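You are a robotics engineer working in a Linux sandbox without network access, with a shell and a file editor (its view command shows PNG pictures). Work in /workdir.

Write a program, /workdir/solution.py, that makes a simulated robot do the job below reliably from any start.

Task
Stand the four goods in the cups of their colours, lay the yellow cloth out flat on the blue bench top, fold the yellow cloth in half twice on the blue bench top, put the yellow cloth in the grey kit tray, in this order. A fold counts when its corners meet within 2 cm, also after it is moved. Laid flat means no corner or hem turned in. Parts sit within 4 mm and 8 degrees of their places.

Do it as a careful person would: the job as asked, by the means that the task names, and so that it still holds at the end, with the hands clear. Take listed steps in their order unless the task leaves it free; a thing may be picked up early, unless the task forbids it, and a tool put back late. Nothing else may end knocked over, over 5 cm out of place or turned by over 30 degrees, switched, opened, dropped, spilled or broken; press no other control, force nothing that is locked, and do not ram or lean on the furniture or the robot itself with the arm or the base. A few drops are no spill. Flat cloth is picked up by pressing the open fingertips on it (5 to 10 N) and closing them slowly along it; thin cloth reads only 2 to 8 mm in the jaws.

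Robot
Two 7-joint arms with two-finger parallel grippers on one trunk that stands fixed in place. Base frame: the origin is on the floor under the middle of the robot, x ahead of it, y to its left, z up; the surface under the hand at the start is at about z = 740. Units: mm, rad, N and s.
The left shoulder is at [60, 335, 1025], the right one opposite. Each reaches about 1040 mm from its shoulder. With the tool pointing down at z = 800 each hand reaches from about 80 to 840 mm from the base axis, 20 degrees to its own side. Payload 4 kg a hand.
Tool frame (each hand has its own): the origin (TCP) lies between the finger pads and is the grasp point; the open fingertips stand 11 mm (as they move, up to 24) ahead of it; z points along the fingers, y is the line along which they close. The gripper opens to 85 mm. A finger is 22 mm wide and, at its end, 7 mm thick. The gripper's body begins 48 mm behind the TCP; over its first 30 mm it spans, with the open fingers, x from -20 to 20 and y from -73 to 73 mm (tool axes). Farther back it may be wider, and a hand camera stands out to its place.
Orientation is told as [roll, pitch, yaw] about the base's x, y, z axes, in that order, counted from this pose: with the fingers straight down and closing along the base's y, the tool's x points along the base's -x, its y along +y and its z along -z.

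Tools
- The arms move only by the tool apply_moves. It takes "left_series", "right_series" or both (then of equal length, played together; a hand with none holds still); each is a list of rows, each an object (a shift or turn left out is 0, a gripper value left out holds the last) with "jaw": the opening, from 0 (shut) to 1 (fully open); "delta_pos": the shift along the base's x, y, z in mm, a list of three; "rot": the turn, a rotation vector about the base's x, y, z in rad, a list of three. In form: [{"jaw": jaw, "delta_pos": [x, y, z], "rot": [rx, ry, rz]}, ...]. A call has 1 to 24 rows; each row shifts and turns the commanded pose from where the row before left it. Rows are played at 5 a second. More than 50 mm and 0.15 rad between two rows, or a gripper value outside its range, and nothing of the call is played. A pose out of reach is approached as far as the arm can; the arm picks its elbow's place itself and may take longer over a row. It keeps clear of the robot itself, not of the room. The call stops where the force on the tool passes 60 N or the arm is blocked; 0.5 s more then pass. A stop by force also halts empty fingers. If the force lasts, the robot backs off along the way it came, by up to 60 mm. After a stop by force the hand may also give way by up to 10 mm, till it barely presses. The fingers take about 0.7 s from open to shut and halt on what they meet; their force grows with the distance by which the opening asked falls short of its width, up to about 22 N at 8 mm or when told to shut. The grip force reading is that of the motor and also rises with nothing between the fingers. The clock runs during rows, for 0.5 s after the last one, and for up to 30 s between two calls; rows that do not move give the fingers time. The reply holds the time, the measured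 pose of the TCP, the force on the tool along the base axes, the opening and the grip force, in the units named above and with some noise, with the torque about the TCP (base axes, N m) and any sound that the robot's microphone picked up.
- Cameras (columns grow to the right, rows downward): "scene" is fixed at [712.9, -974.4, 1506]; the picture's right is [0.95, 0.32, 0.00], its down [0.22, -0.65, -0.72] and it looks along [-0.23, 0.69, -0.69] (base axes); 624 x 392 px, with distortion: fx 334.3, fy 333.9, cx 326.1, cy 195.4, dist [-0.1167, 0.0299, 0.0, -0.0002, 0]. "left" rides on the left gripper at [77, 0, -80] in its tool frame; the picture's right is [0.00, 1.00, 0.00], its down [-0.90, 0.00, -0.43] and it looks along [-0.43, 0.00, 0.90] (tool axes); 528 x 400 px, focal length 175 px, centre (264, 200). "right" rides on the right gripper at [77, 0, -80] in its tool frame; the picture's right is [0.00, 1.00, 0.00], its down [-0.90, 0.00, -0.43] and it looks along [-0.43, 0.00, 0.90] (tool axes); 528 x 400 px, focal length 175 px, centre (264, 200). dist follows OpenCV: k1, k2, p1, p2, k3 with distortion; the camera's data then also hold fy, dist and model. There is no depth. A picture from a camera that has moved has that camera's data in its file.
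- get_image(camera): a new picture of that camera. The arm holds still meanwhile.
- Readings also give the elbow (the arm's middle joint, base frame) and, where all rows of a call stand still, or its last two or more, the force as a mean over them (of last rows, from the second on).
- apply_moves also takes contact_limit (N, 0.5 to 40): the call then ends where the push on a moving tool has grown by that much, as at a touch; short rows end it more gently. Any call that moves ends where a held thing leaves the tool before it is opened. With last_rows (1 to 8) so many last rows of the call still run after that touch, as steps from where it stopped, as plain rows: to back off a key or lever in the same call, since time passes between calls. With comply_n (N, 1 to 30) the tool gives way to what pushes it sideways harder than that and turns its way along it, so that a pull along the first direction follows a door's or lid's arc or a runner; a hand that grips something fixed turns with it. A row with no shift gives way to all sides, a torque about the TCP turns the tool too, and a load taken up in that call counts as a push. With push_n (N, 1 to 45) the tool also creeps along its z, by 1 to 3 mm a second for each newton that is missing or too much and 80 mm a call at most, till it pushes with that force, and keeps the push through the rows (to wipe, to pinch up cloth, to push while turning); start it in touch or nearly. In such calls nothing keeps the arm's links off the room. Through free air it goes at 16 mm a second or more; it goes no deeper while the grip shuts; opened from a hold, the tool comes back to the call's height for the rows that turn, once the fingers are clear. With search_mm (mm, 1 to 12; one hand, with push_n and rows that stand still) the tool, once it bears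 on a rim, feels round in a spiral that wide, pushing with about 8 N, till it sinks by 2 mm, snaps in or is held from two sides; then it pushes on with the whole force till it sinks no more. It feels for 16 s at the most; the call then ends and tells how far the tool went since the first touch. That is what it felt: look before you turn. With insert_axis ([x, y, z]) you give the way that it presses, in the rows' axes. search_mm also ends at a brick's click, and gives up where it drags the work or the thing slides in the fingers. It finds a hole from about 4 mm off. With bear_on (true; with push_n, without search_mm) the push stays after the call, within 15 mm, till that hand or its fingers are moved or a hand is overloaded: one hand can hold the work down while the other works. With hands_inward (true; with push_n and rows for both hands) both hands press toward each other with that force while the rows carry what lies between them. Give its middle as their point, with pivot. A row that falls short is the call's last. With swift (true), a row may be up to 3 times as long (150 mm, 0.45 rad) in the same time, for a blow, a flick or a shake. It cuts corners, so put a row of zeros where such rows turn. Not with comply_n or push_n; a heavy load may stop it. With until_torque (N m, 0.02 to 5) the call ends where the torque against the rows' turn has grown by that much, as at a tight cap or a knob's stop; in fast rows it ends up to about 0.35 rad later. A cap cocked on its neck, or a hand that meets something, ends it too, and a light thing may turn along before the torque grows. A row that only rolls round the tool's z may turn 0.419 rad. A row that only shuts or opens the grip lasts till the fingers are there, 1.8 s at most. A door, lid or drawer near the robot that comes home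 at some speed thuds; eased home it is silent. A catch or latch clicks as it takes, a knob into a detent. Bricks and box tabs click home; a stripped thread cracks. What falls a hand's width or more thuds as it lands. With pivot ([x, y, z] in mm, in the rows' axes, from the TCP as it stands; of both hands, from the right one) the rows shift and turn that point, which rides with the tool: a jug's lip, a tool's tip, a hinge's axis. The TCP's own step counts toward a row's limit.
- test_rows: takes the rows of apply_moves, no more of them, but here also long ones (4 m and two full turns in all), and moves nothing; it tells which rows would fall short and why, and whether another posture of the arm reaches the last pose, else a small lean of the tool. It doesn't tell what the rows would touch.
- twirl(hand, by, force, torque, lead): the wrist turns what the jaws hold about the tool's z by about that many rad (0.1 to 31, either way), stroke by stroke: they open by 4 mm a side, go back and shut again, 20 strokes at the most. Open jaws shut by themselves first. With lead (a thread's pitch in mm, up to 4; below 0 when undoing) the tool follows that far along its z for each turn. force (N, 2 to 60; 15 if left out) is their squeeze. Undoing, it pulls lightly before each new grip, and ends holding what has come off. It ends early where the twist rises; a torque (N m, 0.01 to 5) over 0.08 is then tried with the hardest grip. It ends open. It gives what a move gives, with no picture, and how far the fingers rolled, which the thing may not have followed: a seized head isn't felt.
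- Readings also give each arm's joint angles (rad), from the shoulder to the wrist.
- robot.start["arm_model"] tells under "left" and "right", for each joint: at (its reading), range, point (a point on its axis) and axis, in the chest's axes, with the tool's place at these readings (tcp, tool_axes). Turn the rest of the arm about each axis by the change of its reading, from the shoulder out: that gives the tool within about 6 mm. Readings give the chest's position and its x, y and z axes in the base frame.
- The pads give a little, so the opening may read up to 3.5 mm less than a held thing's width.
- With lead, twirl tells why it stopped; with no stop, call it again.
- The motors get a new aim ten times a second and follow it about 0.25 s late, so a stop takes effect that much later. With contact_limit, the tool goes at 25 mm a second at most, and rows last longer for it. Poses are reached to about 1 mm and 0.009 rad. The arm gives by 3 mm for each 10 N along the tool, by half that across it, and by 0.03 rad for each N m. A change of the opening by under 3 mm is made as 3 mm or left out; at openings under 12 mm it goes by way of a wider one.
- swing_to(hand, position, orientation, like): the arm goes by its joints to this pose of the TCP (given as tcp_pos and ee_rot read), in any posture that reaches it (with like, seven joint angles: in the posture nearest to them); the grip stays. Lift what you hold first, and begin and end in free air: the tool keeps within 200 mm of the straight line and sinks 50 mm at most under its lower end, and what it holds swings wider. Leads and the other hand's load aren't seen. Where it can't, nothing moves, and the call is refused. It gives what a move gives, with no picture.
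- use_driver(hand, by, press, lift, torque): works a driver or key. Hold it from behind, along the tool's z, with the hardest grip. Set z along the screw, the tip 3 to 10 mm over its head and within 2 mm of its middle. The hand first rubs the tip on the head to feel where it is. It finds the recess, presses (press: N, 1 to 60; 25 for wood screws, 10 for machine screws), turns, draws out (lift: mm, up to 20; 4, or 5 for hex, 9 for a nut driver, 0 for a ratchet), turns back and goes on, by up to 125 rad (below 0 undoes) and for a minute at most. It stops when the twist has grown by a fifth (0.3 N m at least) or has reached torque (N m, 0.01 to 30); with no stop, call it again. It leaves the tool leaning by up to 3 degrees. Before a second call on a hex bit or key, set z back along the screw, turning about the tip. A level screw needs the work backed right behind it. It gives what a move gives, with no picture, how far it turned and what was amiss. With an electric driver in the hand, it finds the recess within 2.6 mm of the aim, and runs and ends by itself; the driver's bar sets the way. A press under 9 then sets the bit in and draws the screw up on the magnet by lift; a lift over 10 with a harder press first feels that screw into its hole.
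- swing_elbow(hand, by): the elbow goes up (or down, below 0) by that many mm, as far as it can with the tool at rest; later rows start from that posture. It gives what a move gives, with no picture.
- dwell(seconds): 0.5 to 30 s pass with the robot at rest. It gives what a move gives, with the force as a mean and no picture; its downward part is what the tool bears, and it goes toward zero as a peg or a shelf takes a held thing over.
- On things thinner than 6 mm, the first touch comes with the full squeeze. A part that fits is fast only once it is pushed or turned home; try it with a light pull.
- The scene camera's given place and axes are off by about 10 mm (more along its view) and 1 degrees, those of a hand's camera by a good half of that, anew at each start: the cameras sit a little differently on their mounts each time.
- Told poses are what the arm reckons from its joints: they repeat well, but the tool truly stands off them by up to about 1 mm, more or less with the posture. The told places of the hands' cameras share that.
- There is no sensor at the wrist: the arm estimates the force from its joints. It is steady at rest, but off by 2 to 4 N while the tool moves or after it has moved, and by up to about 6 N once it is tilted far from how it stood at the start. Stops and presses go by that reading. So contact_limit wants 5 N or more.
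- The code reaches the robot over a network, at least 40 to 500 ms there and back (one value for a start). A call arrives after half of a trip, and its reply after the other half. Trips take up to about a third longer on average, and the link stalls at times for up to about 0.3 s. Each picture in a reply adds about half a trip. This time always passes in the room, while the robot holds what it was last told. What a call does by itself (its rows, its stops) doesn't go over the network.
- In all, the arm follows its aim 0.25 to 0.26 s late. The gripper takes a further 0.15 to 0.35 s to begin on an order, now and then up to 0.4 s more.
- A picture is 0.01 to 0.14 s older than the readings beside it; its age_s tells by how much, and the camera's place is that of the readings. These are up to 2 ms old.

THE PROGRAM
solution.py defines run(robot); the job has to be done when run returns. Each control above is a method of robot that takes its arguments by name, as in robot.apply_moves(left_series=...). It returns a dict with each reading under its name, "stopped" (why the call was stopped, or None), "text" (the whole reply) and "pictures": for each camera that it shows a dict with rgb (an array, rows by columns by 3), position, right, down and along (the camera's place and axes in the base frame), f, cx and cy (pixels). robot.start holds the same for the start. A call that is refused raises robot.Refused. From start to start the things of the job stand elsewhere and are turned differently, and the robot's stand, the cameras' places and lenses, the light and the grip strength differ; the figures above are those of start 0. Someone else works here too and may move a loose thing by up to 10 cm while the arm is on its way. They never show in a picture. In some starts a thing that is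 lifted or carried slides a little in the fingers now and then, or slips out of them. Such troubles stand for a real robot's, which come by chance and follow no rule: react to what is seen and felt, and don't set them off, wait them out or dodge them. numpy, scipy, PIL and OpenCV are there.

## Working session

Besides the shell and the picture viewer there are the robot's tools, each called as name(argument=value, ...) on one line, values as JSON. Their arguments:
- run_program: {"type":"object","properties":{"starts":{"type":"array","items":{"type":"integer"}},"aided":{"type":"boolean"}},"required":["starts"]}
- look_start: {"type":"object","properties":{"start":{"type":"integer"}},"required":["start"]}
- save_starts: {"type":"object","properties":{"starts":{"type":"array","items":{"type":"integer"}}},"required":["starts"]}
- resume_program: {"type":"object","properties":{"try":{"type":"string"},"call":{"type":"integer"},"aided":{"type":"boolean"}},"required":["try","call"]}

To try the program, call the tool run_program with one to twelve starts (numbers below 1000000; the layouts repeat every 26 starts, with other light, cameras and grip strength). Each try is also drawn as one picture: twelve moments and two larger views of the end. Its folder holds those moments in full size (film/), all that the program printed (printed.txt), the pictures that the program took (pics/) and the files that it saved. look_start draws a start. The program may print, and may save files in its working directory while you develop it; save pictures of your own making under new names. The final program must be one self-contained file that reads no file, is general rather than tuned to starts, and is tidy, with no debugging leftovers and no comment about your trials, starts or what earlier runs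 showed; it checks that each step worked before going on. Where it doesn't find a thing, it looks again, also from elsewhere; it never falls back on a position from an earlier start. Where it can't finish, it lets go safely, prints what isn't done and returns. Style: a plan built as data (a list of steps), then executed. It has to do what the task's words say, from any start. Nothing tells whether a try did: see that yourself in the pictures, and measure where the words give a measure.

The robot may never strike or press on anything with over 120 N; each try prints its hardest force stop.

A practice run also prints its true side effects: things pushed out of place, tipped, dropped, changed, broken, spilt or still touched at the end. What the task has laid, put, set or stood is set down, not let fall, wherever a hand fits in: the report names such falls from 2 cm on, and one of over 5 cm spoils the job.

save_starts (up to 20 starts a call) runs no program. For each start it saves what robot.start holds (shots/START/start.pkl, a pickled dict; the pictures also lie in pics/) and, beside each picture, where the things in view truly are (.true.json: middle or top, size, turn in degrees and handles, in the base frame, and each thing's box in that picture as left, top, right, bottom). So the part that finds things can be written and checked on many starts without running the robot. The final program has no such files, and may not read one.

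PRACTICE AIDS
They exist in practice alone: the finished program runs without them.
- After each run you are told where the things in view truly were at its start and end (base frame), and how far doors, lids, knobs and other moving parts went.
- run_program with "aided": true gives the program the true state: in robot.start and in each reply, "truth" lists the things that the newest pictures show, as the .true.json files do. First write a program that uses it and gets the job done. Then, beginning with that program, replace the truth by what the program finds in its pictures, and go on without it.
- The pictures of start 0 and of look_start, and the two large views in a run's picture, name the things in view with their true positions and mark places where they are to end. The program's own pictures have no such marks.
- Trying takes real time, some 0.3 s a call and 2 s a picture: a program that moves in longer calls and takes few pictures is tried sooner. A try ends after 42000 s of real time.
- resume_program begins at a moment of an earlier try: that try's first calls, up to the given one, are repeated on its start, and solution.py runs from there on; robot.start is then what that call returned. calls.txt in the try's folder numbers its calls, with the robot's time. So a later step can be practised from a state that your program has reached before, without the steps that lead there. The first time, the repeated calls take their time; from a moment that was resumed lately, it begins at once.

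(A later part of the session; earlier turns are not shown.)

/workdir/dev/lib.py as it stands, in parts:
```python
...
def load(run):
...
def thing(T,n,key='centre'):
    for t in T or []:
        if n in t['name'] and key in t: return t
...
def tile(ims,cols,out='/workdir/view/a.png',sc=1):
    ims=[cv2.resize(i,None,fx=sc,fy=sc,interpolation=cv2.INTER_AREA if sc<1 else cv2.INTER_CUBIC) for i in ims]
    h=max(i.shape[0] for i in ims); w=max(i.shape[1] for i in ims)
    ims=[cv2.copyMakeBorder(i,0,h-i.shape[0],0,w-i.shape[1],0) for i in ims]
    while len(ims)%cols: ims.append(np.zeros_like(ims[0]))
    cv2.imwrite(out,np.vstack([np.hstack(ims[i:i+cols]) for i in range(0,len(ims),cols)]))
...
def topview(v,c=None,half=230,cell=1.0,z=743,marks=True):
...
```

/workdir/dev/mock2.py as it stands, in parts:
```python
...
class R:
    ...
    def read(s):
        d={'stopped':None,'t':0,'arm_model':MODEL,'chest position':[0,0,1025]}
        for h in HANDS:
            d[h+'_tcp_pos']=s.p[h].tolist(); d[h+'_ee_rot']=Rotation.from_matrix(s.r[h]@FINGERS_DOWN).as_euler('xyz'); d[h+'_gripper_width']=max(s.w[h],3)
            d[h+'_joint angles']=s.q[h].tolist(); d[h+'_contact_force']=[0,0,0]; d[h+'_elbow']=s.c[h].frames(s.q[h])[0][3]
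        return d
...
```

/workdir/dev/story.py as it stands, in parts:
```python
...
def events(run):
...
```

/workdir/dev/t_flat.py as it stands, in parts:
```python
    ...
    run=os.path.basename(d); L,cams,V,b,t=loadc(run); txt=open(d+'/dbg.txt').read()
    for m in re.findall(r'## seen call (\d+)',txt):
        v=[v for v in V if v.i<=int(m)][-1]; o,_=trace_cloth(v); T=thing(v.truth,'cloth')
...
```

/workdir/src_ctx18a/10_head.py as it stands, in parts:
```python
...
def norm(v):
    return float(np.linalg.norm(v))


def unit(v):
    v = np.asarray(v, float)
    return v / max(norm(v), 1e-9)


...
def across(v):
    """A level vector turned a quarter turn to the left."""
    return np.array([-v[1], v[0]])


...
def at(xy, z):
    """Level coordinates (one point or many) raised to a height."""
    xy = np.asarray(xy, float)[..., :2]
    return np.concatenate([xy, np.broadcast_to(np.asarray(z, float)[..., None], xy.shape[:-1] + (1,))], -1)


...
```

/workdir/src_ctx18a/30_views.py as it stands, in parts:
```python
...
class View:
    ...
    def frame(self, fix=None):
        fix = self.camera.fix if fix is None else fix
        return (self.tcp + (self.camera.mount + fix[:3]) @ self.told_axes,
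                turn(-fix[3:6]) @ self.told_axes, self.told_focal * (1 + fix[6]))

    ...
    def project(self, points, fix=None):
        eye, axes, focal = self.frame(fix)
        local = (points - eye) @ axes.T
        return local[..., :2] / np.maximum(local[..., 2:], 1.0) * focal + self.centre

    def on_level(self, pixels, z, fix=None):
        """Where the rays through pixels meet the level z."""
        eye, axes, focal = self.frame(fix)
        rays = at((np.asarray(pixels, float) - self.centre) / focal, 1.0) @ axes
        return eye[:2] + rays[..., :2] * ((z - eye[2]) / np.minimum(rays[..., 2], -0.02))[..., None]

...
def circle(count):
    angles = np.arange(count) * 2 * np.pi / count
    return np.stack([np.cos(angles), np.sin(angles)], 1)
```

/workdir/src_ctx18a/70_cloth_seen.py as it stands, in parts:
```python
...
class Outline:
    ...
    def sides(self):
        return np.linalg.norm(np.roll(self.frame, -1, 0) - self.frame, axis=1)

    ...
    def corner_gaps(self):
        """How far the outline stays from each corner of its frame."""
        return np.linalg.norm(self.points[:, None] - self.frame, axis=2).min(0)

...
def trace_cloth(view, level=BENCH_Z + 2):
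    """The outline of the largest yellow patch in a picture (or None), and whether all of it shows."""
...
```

```bash
cd /workdir && cat dev/story.py; python3 dev/story.py 055 | cut -c1-420; cat dev/hook.py
```

```text
# usage: story.py NNN : one line per start with the sequence of actions and the unevenness after each
import sys,re,glob; sys.path.insert(0,'/workdir/dev'); from lib import *
def events(run):
    L,cams,V,b,t=loadc(run); txt=open(f'/workdir/runs/{run}/dbg.txt').read().split('\n'); out=[]; act=dict(kind='start'); var={}
    for l in txt:
        m=re.match(r'## (seen|folded|stowed) call (\d+)',l)
        if m:
            v=[v for v in V if v.i<=int(m[2])][-1]; o,_=trace_cloth(v); tr=thing(v.truth,'cloth','own_corners')
            out.append(dict(act,label=m[1],o=o,v=v,c=np.array(tr['own_corners']) if tr else None,t=v.state['t'])); act=dict(kind='-')
        elif l.startswith('## var'): var=eval(l[7:],{'np':np})
        elif l.startswith('## hold'):
            m=re.match(r"## hold \d+ (\{.*?\}) span (\S+) lay \[.*?\] \[(.*?)\] (\d+) (\w+) slack (\S+)",l)
            act=dict(kind=m[5],var=var,grips=eval(m[1],{'np':np}),span=float(m[2]),d=np.array(m[3].split(),float),travel=int(m[4]),slack=float(m[6]),drag='drag' in l)
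        elif l.startswith('## stroke'): w=np.array(eval(re.match(r'## stroke (\[.*\]) comfort',l)[1])); act=dict(kind='tow' if len(w)==2 else 'b' if len(w[0])==3 else 'g',ways=w)
        elif l.startswith('## corner') and out: out[-1].setdefault('close',[]).append([float(x) for x in l.split()[2:]])
        elif l.startswith('    pinched'):
            act['jaws']=eval(re.search(r'\[.*?\]',l)[0])
            if min(act['jaws'])<=0.7 or max(act['jaws'])>=18: act['kind']+='MISS'
        elif 'another try' in l: act['kind']+='!'+l.split(': ',1)[1][:22].replace(' ','_')
        elif l.startswith('## Could not') or l.startswith('## goods failed'): act['kind']+='!!'+l.split(':',1)[-1][1:26].replace(' ','_')
    return out
if __name__=='__main__':
    for d in sorted(glob.glob(f'/workdir/runs/{sys.argv[1]}_start*')):
        E=events(os.path.basename(d)); s=''
        for i,e in enumerate(E):
            if not e['o']: s+=' none'; continue
            u=unevenness(e['o']); k=e['kind']; k={'turn':'U','tip':'T','length':'L','edge':'D' if e.get('drag') else 'E','tow':'w','start':'S'}.get(k,k)
            if k=='E' and e['var'].get('kind'): k+=e['var']['kind'][0]+str(int(e['var']['flap']))+':'
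            if e['label']!='seen' and e['c'] is not None:
                D=np.sort([norm(a-b) for a,b in itertools.combinations(e['c'],2)]); s+=f" {e['label'][0].upper()}{k if '!' in k else ''}["+('%.0f,%.0f'%tuple(D[:2]) if e['o'].spread>0.4 else '%.0f'%D[-1])+']'; continue
            if i+1<len(E) and E[i+1]['label']=='folded': k+='<%.0f>'%min(norm(e['c'][0]-e['c'][2]),norm(e['c'][1]-e['c'][3]))
            s+=f" {k}{e['o'].spread*100:.0f}"+('{%s}'%','.join('%.0f'%x[2] for x in e['close']) if 'close' in e else '')
        print(os.path.basename(d)[4:],'t%d-%d'%(E[0]['t'],E[-1]['t']) if E else '',s)
start100 t218-1363  S27 T37 L42 E53 T33 L51 E87 w96 w98 g98 b98 g98{2,-2,3} U76 E95 w99{1,2,1,3} foldMISS!!the_fingers_missed_the_cl92 w<442>100{-1,2,2,3} F[5,6] F[30] S[40] -!!again.28 T29 T45 L57 E93{3,-1} g96 b96 g97{-5} U74 E95 w<437>99{3,3,-3,4} F[12,59] F[30] S[52] -!!again.28 T36 L56 E76
start101 t172-1397  start!it_slid_in_the_fingers21 T44 L45 E68 E70 E87 w92 w<426>98{4,1,2,2} F[7,12] F[50] S[48] -!!the_folds_have_shifted.28 T21 T19 T22 T33 L49 E68 E66 E80 E78 T32 T43 L50 E51 L48 E46 T33 T34 length!stopped_in_row_4_(righ26 T34 L51 E86 w93 w96 w98{10} g98{10} b98{10} g98{10,1,10} g98{3,1} U77 E85 w92 w98{2,-2,9} g97{7} b<429>98{5,3} F[7,13]
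start102 t147-1377  S21 T28 L31 E42 T29 L35 E41 L63 E90 w97 w97{4,-2,6} g<437>98{4,2} F[3,8] F[28] S[25] -!!again.27 T44 L57 E83 w93 w92 w97 w98{2,2,-2} g99 b99{8} g99{8} U76 E98 w99{3,4,4,6} g<431>99{5} F[6,12] F[29] S[36] -!!again.28 T21 T32 T27 T33 T40 lengthMISS41 L41 E85 w97{2,11} g98{11} b98{11} g98{11,-1,5} U73
start103 t160-1384  S27 T42 L59 E70 E94 w99{2,-0,2,9} g<444>100{2} F[2,7] F[19] S[19] -!!again.27 T32 T33 L24 edgeMISS24 E33 T37 T43 L40 E40 L43 T25 T25 T44 L42 E46 L45 E83 D92 w96 w98{3,-2} g97 b98{16} g98{14,2} U76 E94 w98{1} g99 b99 g99{11,1,2} U76 E96 w98{1,0,15} g98{15} b99{15}
start104 t253-1384  start!stopped_in_row_21_(rig23 T45 L51 E97 g99{10} b99{9} g99{9,-0,0,3} U76 edgeMISS75 E96 w99{5,6} g99{2,9} g99{6} b<431>100{4,1} F[6,14] F[26] S[15] -!!again.27 T19 T28 T46 lengthMISS45 L33 E80 w90 w90 w91 w91 D95 w98{5} g98{5,4,1,-1} foldMISS!!the_fingers_missed_the_cl96 w<441>99{4,4,1,-0} F[7,7] F[83] -!!the_fold_is_uneven.27 T23 T45 L48 E56 E58 T32
start105 t248-1386  S24 T33 L42 E46 T35 L48 E78 edgeMISS77 E66 E74 T45 T45 lengthMISS45 L44 E83 E91 w98 g99{6} b<439>99{4,3,1,4} F[4,7] F[59] S[53] -!!the_folds_have_shifted.29 T32 L41 E68 T49 L56 E74 L46 E71 T40 T32 L49 E79 w84 E82 w86
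start106 t205-1398  start!stopped_in_row_3_(righ20 T32 L39 E56 L49 E88 w<434>98{3,2,-3,2} F[2,8] F[20] S[35] -!!again.27 T22 T41 L49 E82 w85 D95 w97 w<441>99{3,0,1,1} F[6,11] F[31] S[29] -!!again.27 T21 T37 L39 E40 L43 E74 w74 E91 w97{0,1,-1} g97 b97{6} g97{11} U75 E96 w98{-1,1,1} g98 b98{11} g98{11} U76 E94 w97{1,1,2,11} g98{10} b98
start107 t280-1357  start!stopped_in_row_3_(righ24 T41 L62 E83 L54 E80 T46 L54 E77 w80 D76 w80 E94 w98{2,4,2,11} g99{10} b99{11} g99{10} U78 E95 w100{10} g100{10} b100{10} g100{10,4,2,-1} U76 E97 w99{1,3,2,10} g99{9} b99{9} g99{9} U77 E92 w99{3} g99{10} b99{9} g100{10,2,11} g100{11} b100{6} g100{6} U75 edgeMISS74 E93 w97 w99{3,11} g99{11} b99{6} g99{6,2,4} U78 E95 w98{8} g99{9} b99{8} g99{7,1,3,2}
start108 t214-1391  start!stopped_in_row_12_(rig22 T29 L33 E54 L48 E63 E89 w91 w90 w98 g98 b100{4,9} g100{9} b100{9} g100{10,6} g100{4,2} U78 E96 w100{9} g<440>100{3,2,0,4} F[6,13] F[29] S[30] -!!again.28 T20 T15 T17 T36 L32 E29 L31 E34 T41 T38 L48 E78 E92 w95 w<435>98{3,1,2,2} F[4,7] F[74] -!!the_fold_is_uneven.28 T25 T34 L28
start109 t195-1395  start!stopped_in_row_5_(righ20 T38 L61 E83 L58 E86 E87 w90 w90 w94 w96{4,6} g96{4,-0,1} w97 w97 w99{1} g99 b99 g99{1,4} E89 w90 w92{1,2,10} g92{10} b91{11} g91{11,1} U69 E89 w92 w92 w92{2,3,2,1} w92 w92 w92 w91{1,3,1,2} E89 w91 w91 w91 w91 D88 w90 w90 w91 w91 edgeMISS88 w91 w91 w91 w91 E86 w90 w90 w91 w91 D87 w90 w91 w91{3,1,3,3} w91
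start114 t299-1350  start!it_slid_in_the_fingers!stopped_in_row_3_(righ22 T33 L49 E49 L48 E46 T47 L52 E59 E91 w99{6} g<435>99{3,3,3,1} F[4,11] F[23] S[24] -!!again.26 T30 L31 T30 L30 E22 L22 E27 T40 T37 L50 E89 D91 w97 w<439>98{2,3,0,0} F[18,35]
start116 t175-1387  S23 T34 L60 E83 w39 L43 E60 E79 w84 D72 E93 w98{2,8} g97{7} b<424>98{5,4,3} F[8,12] F[71] -!!the_fold_is_uneven.27 T25 T17 T32 L61 E85 w98{5,7} g97 b96{4} g<424>98{3,3} F[7,8] F[110] -!!the_fold_is_uneven.27 T32 L49 E50 L40 E85 w94 w99{2,2,-1} g<435>99{4} F[9,16] F[33] S[36] -!!again.28 T24 T37 L28 E39 L45 E73 w75
# ======== dev only
import pickle as _pk, time as _tm, traceback as _tb
np.set_printoptions(precision=2, suppress=True, linewidth=220)
_f = open('dbg.txt', 'w'); _LOG = []
def _fmt(x):
    if isinstance(x, (float, np.floating)): return '%.2f' % x
    if isinstance(x, (Tray, Bench)): return str(np.array(x))
    return str(x)
def debug(*a): print('   ', *map(_fmt, a), file=_f, flush=True)
def note(*a): print('##', *map(_fmt, a), file=_f, flush=True)
class _Rec:
    def __init__(s, r): s._r = r; s.start = r.start; s.Refused = r.Refused; _LOG.append(('start', r.start, {}))
    def __getattr__(s, n):
        def f(**k):
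            t = _tm.time(); r = getattr(s._r, n)(**k); _LOG.append((n, r, k))
            o = {a: b for a, b in k.items() if 'series' not in a}
            if 'left_tcp_pos' in r:
                hs = [h for h in HANDS if h + '_series' in k or k.get('hand') == h]
                print(len(_LOG) - 1, 't%.1f' % r['t'], n if n != 'apply_moves' else 'mv%d' % len(k[hs[0] + '_series']), o or '',
                      *['%s%s w%.1f F%s e%d' % (h[0], np.round(r[h + '_tcp_pos']).astype(int).tolist(), r[h + '_gripper_width'], np.round(r[h + '_contact_force']).astype(int).tolist(), r[h + '_elbow'][1]) for h in hs],
                      r['stopped'] or '', *[f'{a}: {b}' for a, b in r.items() if 'reach' in a or 'sound' in a or 'heard' in a], file=_f, flush=True)
            else: print(len(_LOG) - 1, n, o, file=_f, flush=True)
            if r.get('t', 0) > globals().get('_LIMIT', 1e9): raise RuntimeError('dev time limit')
            return r
        return f
_run = run
_JOBS = []; _init0 = Job.__init__
def _init1(self, robot): _JOBS.append(self); _init0(self, robot)
Job.__init__ = _init1
def run(robot):
    t = _tm.time()
    try: _run(_Rec(robot))
    except Exception: print(_tb.format_exc(), file=_f, flush=True); print('CRASH')
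    finally:
        print('wall %.0f cpu %.0f' % (_tm.time() - t, _tm.process_time()), file=_f, flush=True)
        _pk.dump(_LOG, open('log.pkl', 'wb'))
        j = _JOBS[0]
        _pk.dump(dict(cams={h: vars(c) for h, c in j.cameras.items()}, bench=tuple(j.bench), tray=tuple(j.tray)), open('job.pkl', 'wb'))
```

```bash
cd /workdir && cat > dev/t_close.py <<'E'
# close pictures of blunt corners with the true corner marked
import sys,re; sys.path.insert(0,'/workdir/dev'); from lib import *
ims=[]
for run in sys.argv[2:]:
    L,cams,V=load(run); txt=open(f'/workdir/runs/{run}/dbg.txt').read().split('\n'); last='-'; o=None
    for l in txt:
        if l.startswith('## hold'): last=l.split()[-4][0].upper()
        m=re.match(r'## stroke (\[.*\]) comfort',l)
        if m: w=eval(m[1]); last='w' if len(w)==2 else 'b' if len(w[0])==3 else 'g'
        m=re.match(r'## seen call (\d+)',l)
        if m: sv=[v for v in V if v.i<=int(m[1])][-1]
        m=re.match(r'## corner (\d+) (\d) (\S+)',l)
        if m and float(m[3])>=float(sys.argv[1]):
            v=[v for v in V if v.i==int(m[1])][0]; o,_=trace_cloth(sv); c=o.frame[int(m[2])]; t=thing(v.truth,'cloth','own_corners'); C=np.array(t['own_corners']); k=np.linalg.norm(C[:,:2]-c,axis=1).argmin()
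            out=unit(c-o.middle); g=np.arange(-32,32,0.4); G=c-16*out-g[:,None,None]*out-g[None,:,None]*across(out)
            im=cv2.remap(bgr(v),v.project(at(G,743)).astype('float32'),None,cv2.INTER_CUBIC)
            q=v.on_level(v.project(C[k]),743)-(c-16*out); cv2.circle(im,(int(80-q@across(out)/0.4),int(80-q@out/0.4)),3,(0,0,255),1)
            cv2.putText(im,f'{run[-3:]}:{v.i} {last} k{k} z{C[k,2]-740:.0f} {float(m[3]):.0f}',(2,154),0,0.38,(0,0,0),1); ims.append(im)
print(len(ims)); tile(ims[:60],10)
E
python3 dev/t_close.py 5 055_start107 055_start106 055_start103 055_start101 055_start104
```

```text
54
```

View /workdir/view/a.png

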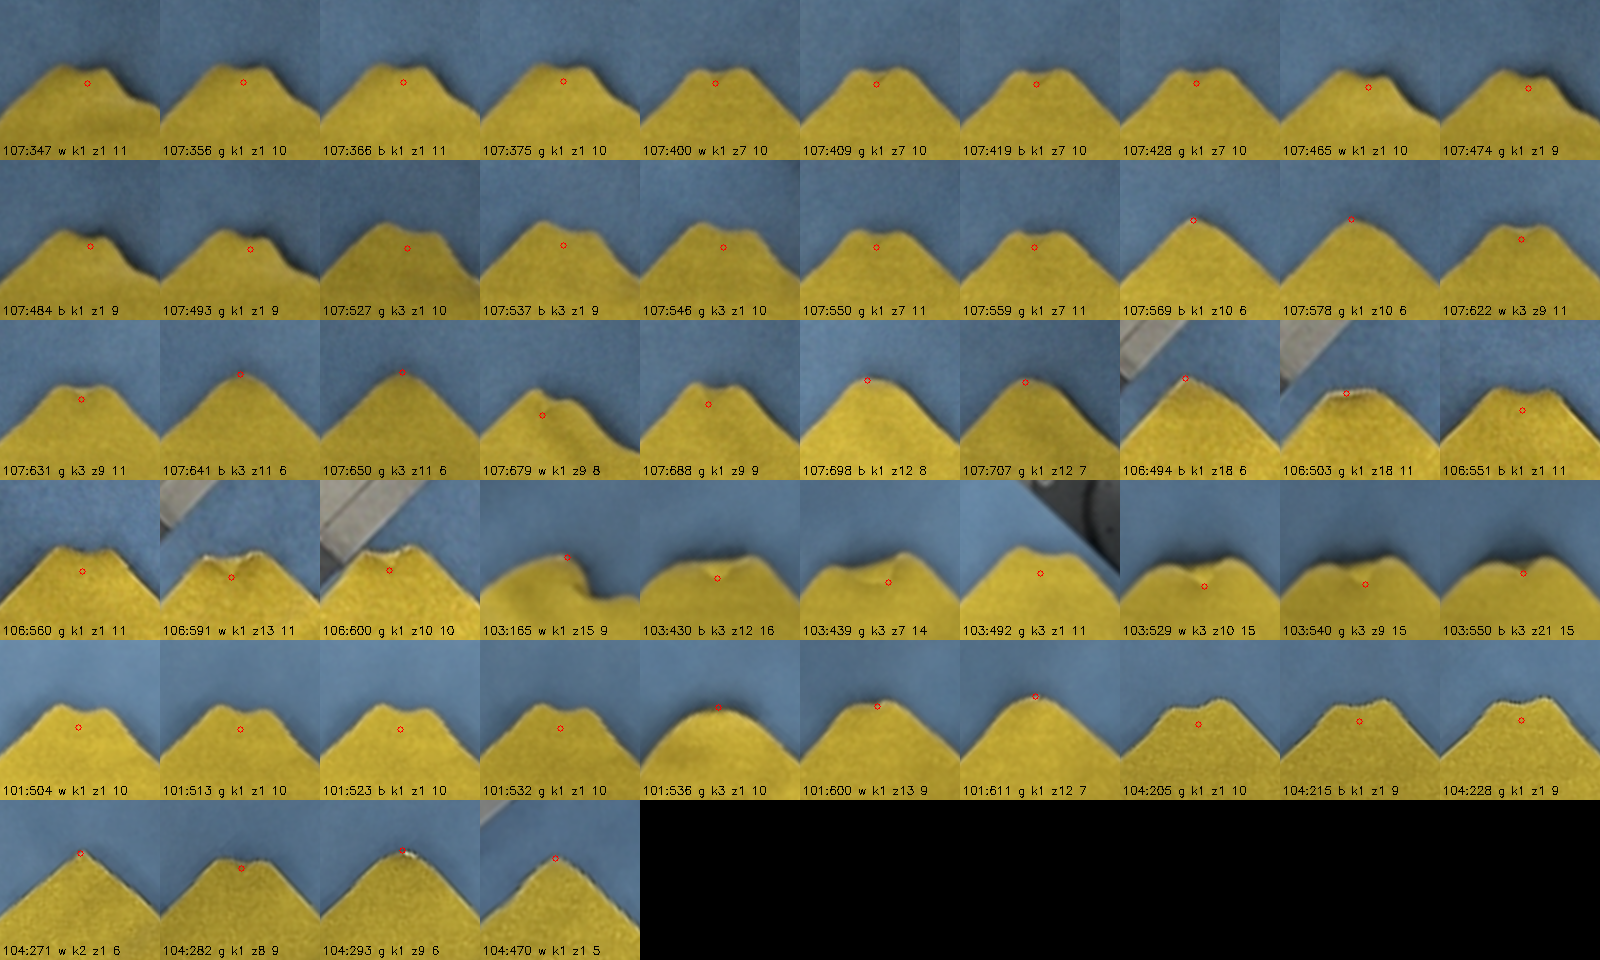

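```bash
cd /workdir && cat > dev/t_brush.py <<'E'
import sys,re; sys.path.insert(0,'/workdir/dev'); import story; from lib import *
out={'b':[], 'g':[]}
for d in sorted(sum([glob.glob(f'/workdir/runs/{a}_start*') for a in sys.argv[1:]],[])):
    try: E=story.events(os.path.basename(d))
    except Exception as e: continue
    for a,b in zip(E,E[1:]):
        if b['kind'] in 'bg' and a['c'] is not None and b['c'] is not None:
            tip=b['ways'][0][-1]; k=np.linalg.norm(a['c'][:,:2]-tip,axis=1).argmin(); o=unit(a['c'][k,:2]-a['c'][(k+2)%4,:2])
            def short(e):
                f=e['o'].frame; j=np.linalg.norm(f-e['c'][k,:2],axis=1).argmin(); return (f[j]-e['c'][k,:2])@o
            fa=a['o'].frame; fb=b['o'].frame; mv=(fb[np.linalg.norm(fb-tip,axis=1).argmin()]-fa[np.linalg.norm(fa-tip,axis=1).argmin()])@o
            out[b['kind']].append((short(a),a['c'][k,2]-740,short(b),b['c'][k,2]-740,mv))
pickle.dump(out,open('/tmp/br.pkl','wb'))
for kind in 'bg':
    A=np.array(out[kind]); print(kind,len(A))
    for name,m in (('under',(A[:,0]>13)&(A[:,1]<3.5)),('top',(A[:,0]>13)&(A[:,1]>=3.5)),('small low',(A[:,0]<=13)&(A[:,1]<3.5)),('small high',(A[:,0]<=13)&(A[:,1]>=3.5))):
        print(' ',name,m.sum(),' '.join('%.0f/%.0f>%.0f/%.0f(%.0f)'%tuple(r) for r in A[m][:(30 if name=='top' else 12)]))
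E
timeout 550 python3 dev/t_brush.py 055 052 048
```

```text
b 85
  under 37 17/1>17/1(8) 15/1>16/1(5) 19/1>16/1(-1) 19/1>5/1(-0) 20/1>19/1(1) 21/1>20/1(-1) 18/1>19/1(1) 18/1>19/1(0) 18/1>18/-6(20) 20/1>20/1(0) 27/1>24/1(42) 18/1>19/1(20)
  top 32 35/13>4/15(12) 16/8>5/8(2) 19/9>10/14(1) 67/4>68/4(3) 60/18>12/23(3) 13/8>2/8(6) 27/11>13/18(1) 17/9>7/13(3) 16/9>7/13(-0) 16/9>6/13(1) 20/8>12/14(6) 15/8>5/11(1) 15/9>5/9(5) 18/9>9/11(-1) 19/9>7/12(4) 17/8>6/11(1) 51/10>6/15(5) 19/15>9/17(9) 21/9>7/14(5) 21/10>11/15(5) 20/10>10/16(2) 18/9>8/13(4) 34/11>11/17(3) 34/4>22/12(6) 25/9>20/21(10) 35/12>13/18(2) 23/10>16/18(1) 18/7>18/7(-0) 19/7>8/10(-0) 16/9>6/11(-0)
  small low 5 7/1>7/1(1) 6/1>6/1(-0) 6/1>4/1(0) 10/-26>10/-26(0) 3/1>2/1(5)
  small high 11 4/11>5/12(27) 4/11>3/11(5) 4/7>4/7(6) 10/8>1/7(0) 8/14>8/14(5) 8/13>6/13(6) 8/11>6/11(1) 9/13>5/12(5) 6/12>3/12(6) 6/12>3/11(-0) 5/9>1/8(-0)
g 185
  under 71 18/1>17/1(20) 17/1>16/1(21) 17/1>15/1(23) 16/1>16/1(1) 16/1>20/1(17) 32/1>19/1(28) 21/1>20/1(22) 19/1>20/1(24) 23/1>21/1(23) 20/1>19/1(18) 22/1>18/1(23) 19/1>18/1(23)
  top 39 37/15>35/13(28) 18/9>16/8(20) 19/9>19/9(19) 69/4>67/4(2) 68/4>70/4(-0) 63/12>60/18(2) 14/9>13/8(22) 28/11>27/11(26) 18/9>17/9(-1) 18/9>16/9(0) 17/9>16/9(23) 19/8>20/8(23) 21/10>15/8(23) 24/5>18/1(26) 13/10>15/9(-0) 16/9>18/9(24) 19/8>19/9(23) 17/8>17/8(23) 50/15>51/10(38) 14/14>8/13(-0) 19/14>19/15(0) 24/15>21/9(22) 20/9>21/10(23) 21/10>20/10(22) 18/9>18/9(23) 33/18>34/11(31) 17/15>-1/6(11) 32/4>34/4(28) 22/12>25/7(24) 26/10>25/9(-0)
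  small low 24 6/1>4/1(15) 9/1>7/1(0) 7/1>6/1(-1) 8/1>-1/1(16) 5/1>3/1(17) 7/2>4/1(19) 9/1>19/1(16) -9/1>-4/1(13) 7/1>2/3(14) 12/1>7/1(21) 7/1>6/1(-0) 6/1>5/1(-0)
  small high 51 9/9>6/4(22) 9/8>3/7(13) 4/9>3/9(16) 10/14>9/14(9) 12/23>9/16(-1) 4/14>4/11(16) 5/13>4/11(13) 3/11>1/11(0) 11/10>4/5(20) 13/18>21/10(20) 7/13>6/11(14) 7/13>6/13(11)
```

```bash
cd /workdir && cat > dev/t_tops.py <<'E'
# usage: t_tops.py RUN cols scale idx... : top views of story events
import sys; sys.path.insert(0,'/workdir/dev'); import story; from lib import *
ims=[]
for a in sys.argv[3:]:
    if '_' in a: E=story.events(a); run=a; continue
    for i in (range(*map(int,a.split(':'))) if ':' in a else [int(a)]):
        e=E[i]; im=topview(e['v'],half=210); cv2.putText(im,f"{run[-3:]} {i} #{e['v'].i} {e['kind'][:14]} {e['o'].spread:.2f} {e['o'].sides.round().astype(int)}",(4,14),0,0.45,(255,255,255),1); ims.append(im)
tile(ims,int(sys.argv[1]),sc=float(sys.argv[2]))
E
python3 dev/t_tops.py 4 0.9 055_start109 9 13 17 18 19 24 27 35
```

```text
(no output)
```

View /workdir/view/a.png

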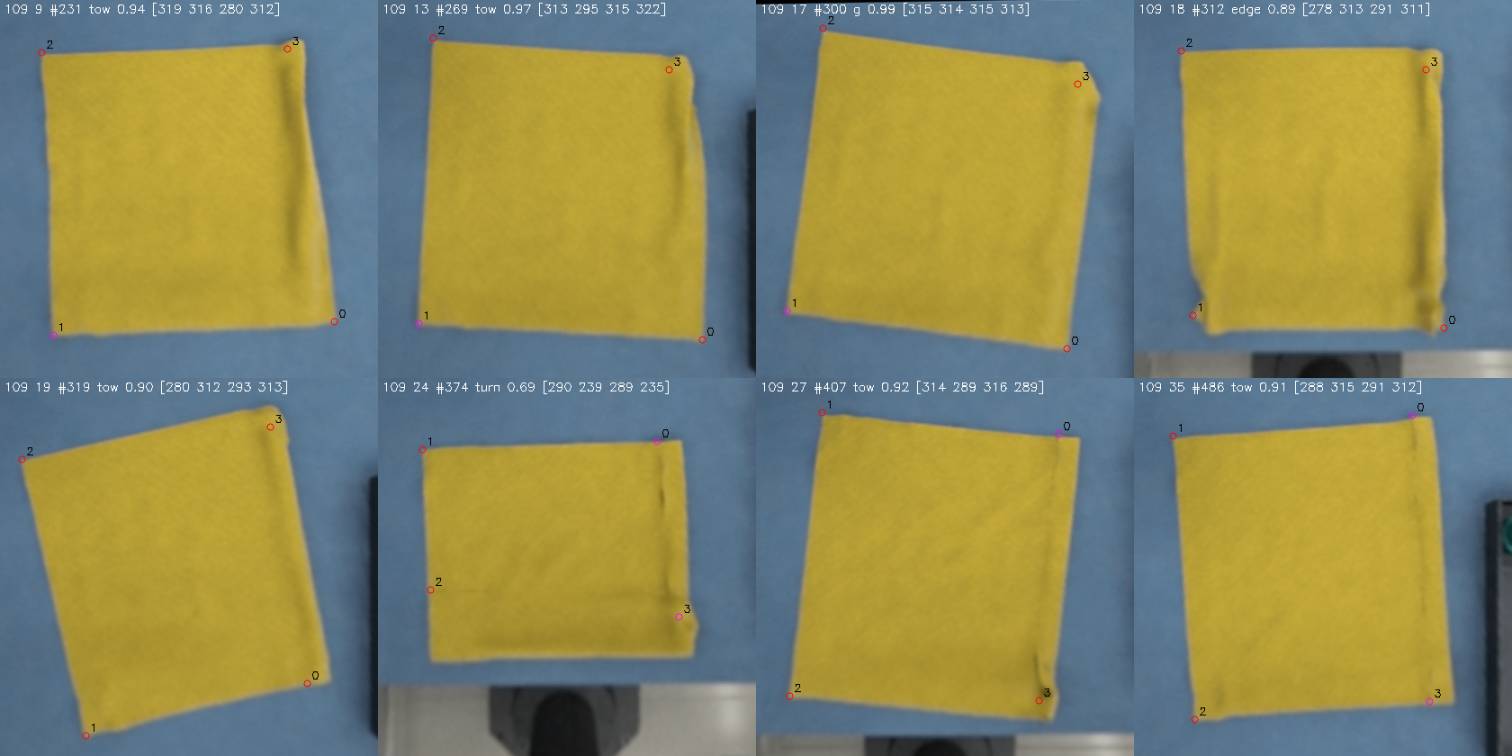

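```bash
cd /workdir && grep -n "pair\|comfort\|^## hold" runs/055_start109/dbg.txt | grep -v stroke | tail -22 | cut -c1-210; python3 -c "
import pickle; print(pickle.load(open('runs/055_start109/job.pkl','rb'))['bench'])"; grep -n "square?" runs/055_start109/dbg.txt | sed -n 8,16p
```

```text
687:    comfort 67.12
688:## hold 460 {'left': [540.4, 87.6, 3.2, 44.0], 'right': [553.7, -144.6, 3.2, 44.0]} span 188.55 lay [455.89   0.  ] [-1.  0.] 400 edge slack 14.00 land
745:    pair 0.55 [ 474. -112.] [782. -88.]
746:    comfort -8.72
747:    pair 1.39 [782. -88.] [758. 196.]
748:    comfort 11.62
749:## hold 500 {'left': [749.6, 168.6, -3.06, 44.0], 'right': [768.6, -61.7, -3.06, 44.0]} span 187.16 lay [780.89   0.  ] [ 1. -0.] 415 edge slack 14.00 drag
810:    pair 0.37 [ 532. -121.] [ 843. -128.]
811:    comfort -84.61
812:    pair 1.07 [849. 152.] [537. 163.]
813:    comfort -89.16
814:    pair 1.53 [537. 163.] [ 532. -121.]
815:    comfort 67.45
816:## hold 544 {'left': [547.8, 135.7, 3.12, 44.0], 'right': [543.6, -94.2, 3.12, 44.0]} span 185.92 lay [455.89   0.  ] [-1.  0.] 400 edge slack 14.00 land
871:    pair 0.53 [799. 153.] [494. 103.]
872:    comfort -75.84
873:    pair 1.62 [494. 103.] [ 541. -174.]
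874:    comfort 68.67
875:## hold 584 {'left': [510.1, 76.0, 3.31, 49.0], 'right': [547.2, -143.5, 3.31, 49.0]} span 173.67 lay [455.89   0.  ] [-1.  0.] 400 edge slack 14.00 land
932:    pair 0.37 [ 458. -107.] [767. -77.]
933:    comfort 0.30
934:## hold 624 {'left': [739.4, -68.6, 1.67, 44.0], 'right': [484.2, -93.2, 1.67, 44.0]} span 212.34 lay [780.89   0.  ] [ 1. -0.] 415 edge slack 0.00 drag
(np.float64(415.89383715811795), np.float64(993.7620455496132), np.float64(-606.1806832588416), np.float64(493.0618250083527))
289:    square? 0.86 [332.07 258.44 270.13 334.63] [18.9  14.34  3.75 30.54] 23.98
290:    square? 0.86 [332.07 258.44 270.13 334.63] [18.9  14.34  3.75 30.54] 23.98
308:    square? 0.87 [270.67 311.92 289.64 310.18] [26.56  0.42  2.09  7.28] 21.45
324:    square? 0.90 [286.56 311.8  290.21 312.56] [20.22  0.89  0.6   1.69] 16.15
334:    square? 0.90 [286.62 309.06 283.49 315.67] [9.64 3.14 3.6  1.5 ] 14.67
348:    square? 0.94 [318.72 315.55 279.7  311.53] [4.42 9.03 4.97 0.66] 8.13
382:    square? 0.96 [324.37 315.68 287.86 314.  ] [ 3.54 10.3   3.25  1.84] 7.49
383:    square? 0.96 [324.37 315.68 287.86 314.  ] [ 3.54 10.3   3.25  1.84] 7.49
393:    square? 0.97 [310.65 299.64 314.66 321.8 ] [ 7.6  13.67  2.21  3.75] 12.26
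```

```bash
cd /workdir && cat > dev/t_ver.py <<'E'
import sys,re; sys.path.insert(0,'/workdir/dev'); import story; from lib import *
rows=[]
for d in sorted(sum([glob.glob(f'/workdir/runs/{a}_start*') for a in sys.argv[2:]],[])):
    try: E=story.events(os.path.basename(d))
    except Exception as e: continue
    for e in E:
        if e['label']=='folded' and e['c'] is not None and (e['o'].spread>0.4)==(sys.argv[1]=='1'):
            D=np.sort([norm(a-b) for a,b in itertools.combinations(e['c'],2)]); o=e['o']; T=o.tips; s=np.sort(np.linalg.norm(np.roll(T,-1,0)-T,axis=1))
            rows.append((D[1] if sys.argv[1]=='1' else D[-1],*s,o.spread*100,o.corner_gaps.max(),o.raggedness,abs(norm(T[0]-T[2])-norm(T[1]-T[3])),int(d.split('start')[1]),e['v'].i))
for r in sorted(rows): print('%3.0f | %3.0f %3.0f %3.0f %3.0f | %.1f gap %2.0f rag %2.0f skew %2.0f | %d:%d'%r)
E
timeout 550 python3 dev/t_ver.py 1 055 052 | awk '{a[NR]=$0} END{h=int((NR+1)/2); for(i=1;i<=h;i++) printf "%-68s %s\n", a[i], a[i+h]}'
```

```text
  5 | 158 160 320 322 | 50.3 gap  7 rag  7 skew  3 | 98:609           12 | 157 160 318 320 | 50.4 gap  7 rag  5 skew  2 | 116:283
  6 | 144 159 319 320 | 49.4 gap  8 rag 10 skew  2 | 100:296          12 | 157 159 317 321 | 50.0 gap  7 rag  5 skew  1 | 102:407
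  6 | 158 159 316 319 | 50.4 gap  5 rag  3 skew  2 | 97:177           12 | 158 158 317 322 | 50.5 gap  7 rag  5 skew  0 | 101:229
  6 | 155 160 319 320 | 50.3 gap  9 rag  6 skew  1 | 96:416           12 | 158 160 318 319 | 50.6 gap  5 rag  3 skew  1 | 99:191
  7 | 158 159 318 320 | 50.5 gap  5 rag  4 skew  6 | 90:447           13 | 159 160 316 319 | 50.3 gap  5 rag  3 skew  0 | 93:430
  7 | 140 160 319 321 | 49.0 gap  8 rag  7 skew  4 | 104:516          13 | 156 160 321 323 | 50.7 gap  9 rag  6 skew  1 | 108:359
  7 | 156 158 316 319 | 49.9 gap  7 rag  4 skew  2 | 108:557          13 | 158 159 316 323 | 50.8 gap  8 rag  6 skew  3 | 93:261
  7 | 160 160 318 319 | 50.4 gap  6 rag  4 skew  1 | 103:183          13 | 155 160 315 320 | 49.5 gap 10 rag  7 skew  3 | 101:636
  7 | 156 156 315 322 | 49.9 gap 11 rag  8 skew  2 | 105:326          14 | 158 160 317 318 | 50.4 gap  7 rag  5 skew  5 | 92:404
  8 | 157 158 315 320 | 49.8 gap  8 rag  6 skew  3 | 102:221          14 | 154 155 320 324 | 50.5 gap  9 rag  7 skew  3 | 104:314
  8 | 157 159 313 321 | 49.8 gap  8 rag  5 skew  1 | 106:216          15 | 160 161 319 322 | 50.9 gap  4 rag  4 skew  0 | 90:271
  8 | 156 156 316 324 | 50.0 gap  8 rag  5 skew  4 | 116:403          16 | 156 157 318 324 | 50.5 gap  7 rag  5 skew  0 | 116:506
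  8 | 158 159 320 320 | 50.8 gap  5 rag  3 skew  2 | 94:194           17 | 158 160 319 325 | 50.7 gap  5 rag  5 skew  6 | 91:688
  9 | 158 158 318 319 | 50.6 gap  6 rag  3 skew  3 | 91:517           18 | 158 159 314 318 | 49.7 gap  8 rag  5 skew  2 | 96:663
  9 | 158 159 315 319 | 50.0 gap  4 rag  3 skew  4 | 92:578           19 | 158 159 316 323 | 50.1 gap  8 rag  5 skew  1 | 90:610
 10 | 158 158 314 322 | 49.1 gap  8 rag 11 skew  1 | 97:309           22 | 158 159 320 324 | 48.4 gap  2 rag 10 skew  3 | 93:595
 11 | 158 158 319 321 | 50.2 gap  4 rag  4 skew  2 | 106:347          29 | 154 158 312 322 | 49.1 gap 12 rag  9 skew  0 | 95:850
 11 | 156 160 319 323 | 50.8 gap  9 rag  6 skew  1 | 114:296          35 | 152 173 318 334 | 51.8 gap 20 rag 17 skew  7 | 114:493
 11 | 159 160 320 321 | 50.9 gap  4 rag  3 skew  0 | 92:253           59 | 150 157 313 318 | 48.8 gap  8 rag  6 skew  2 | 100:448
```

```bash
cd /workdir && cat > dev/t_fv.py <<'E'
import sys; sys.path.insert(0,'/workdir/dev'); import story; from lib import *
ims=[]
for a in sys.argv[1:]:
    run,c=a.split(':'); E=story.events(run); i=[e['v'].i for e in E].index(int(c))
    for e in E[i-1:i+1]:
        im=topview(e['v'],half=200); cv2.putText(im,f"{run[-3:]} #{e['v'].i} z{(e['c'][:,2]-740).astype(int)}",(4,14),0,0.45,(255,255,255),1); ims.append(im)
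tile(ims,4,sc=0.95)
E
python3 dev/t_fv.py 055_start100:448 055_start114:493 052_start95:850 052_start93:595
```

```text
(no output)
```

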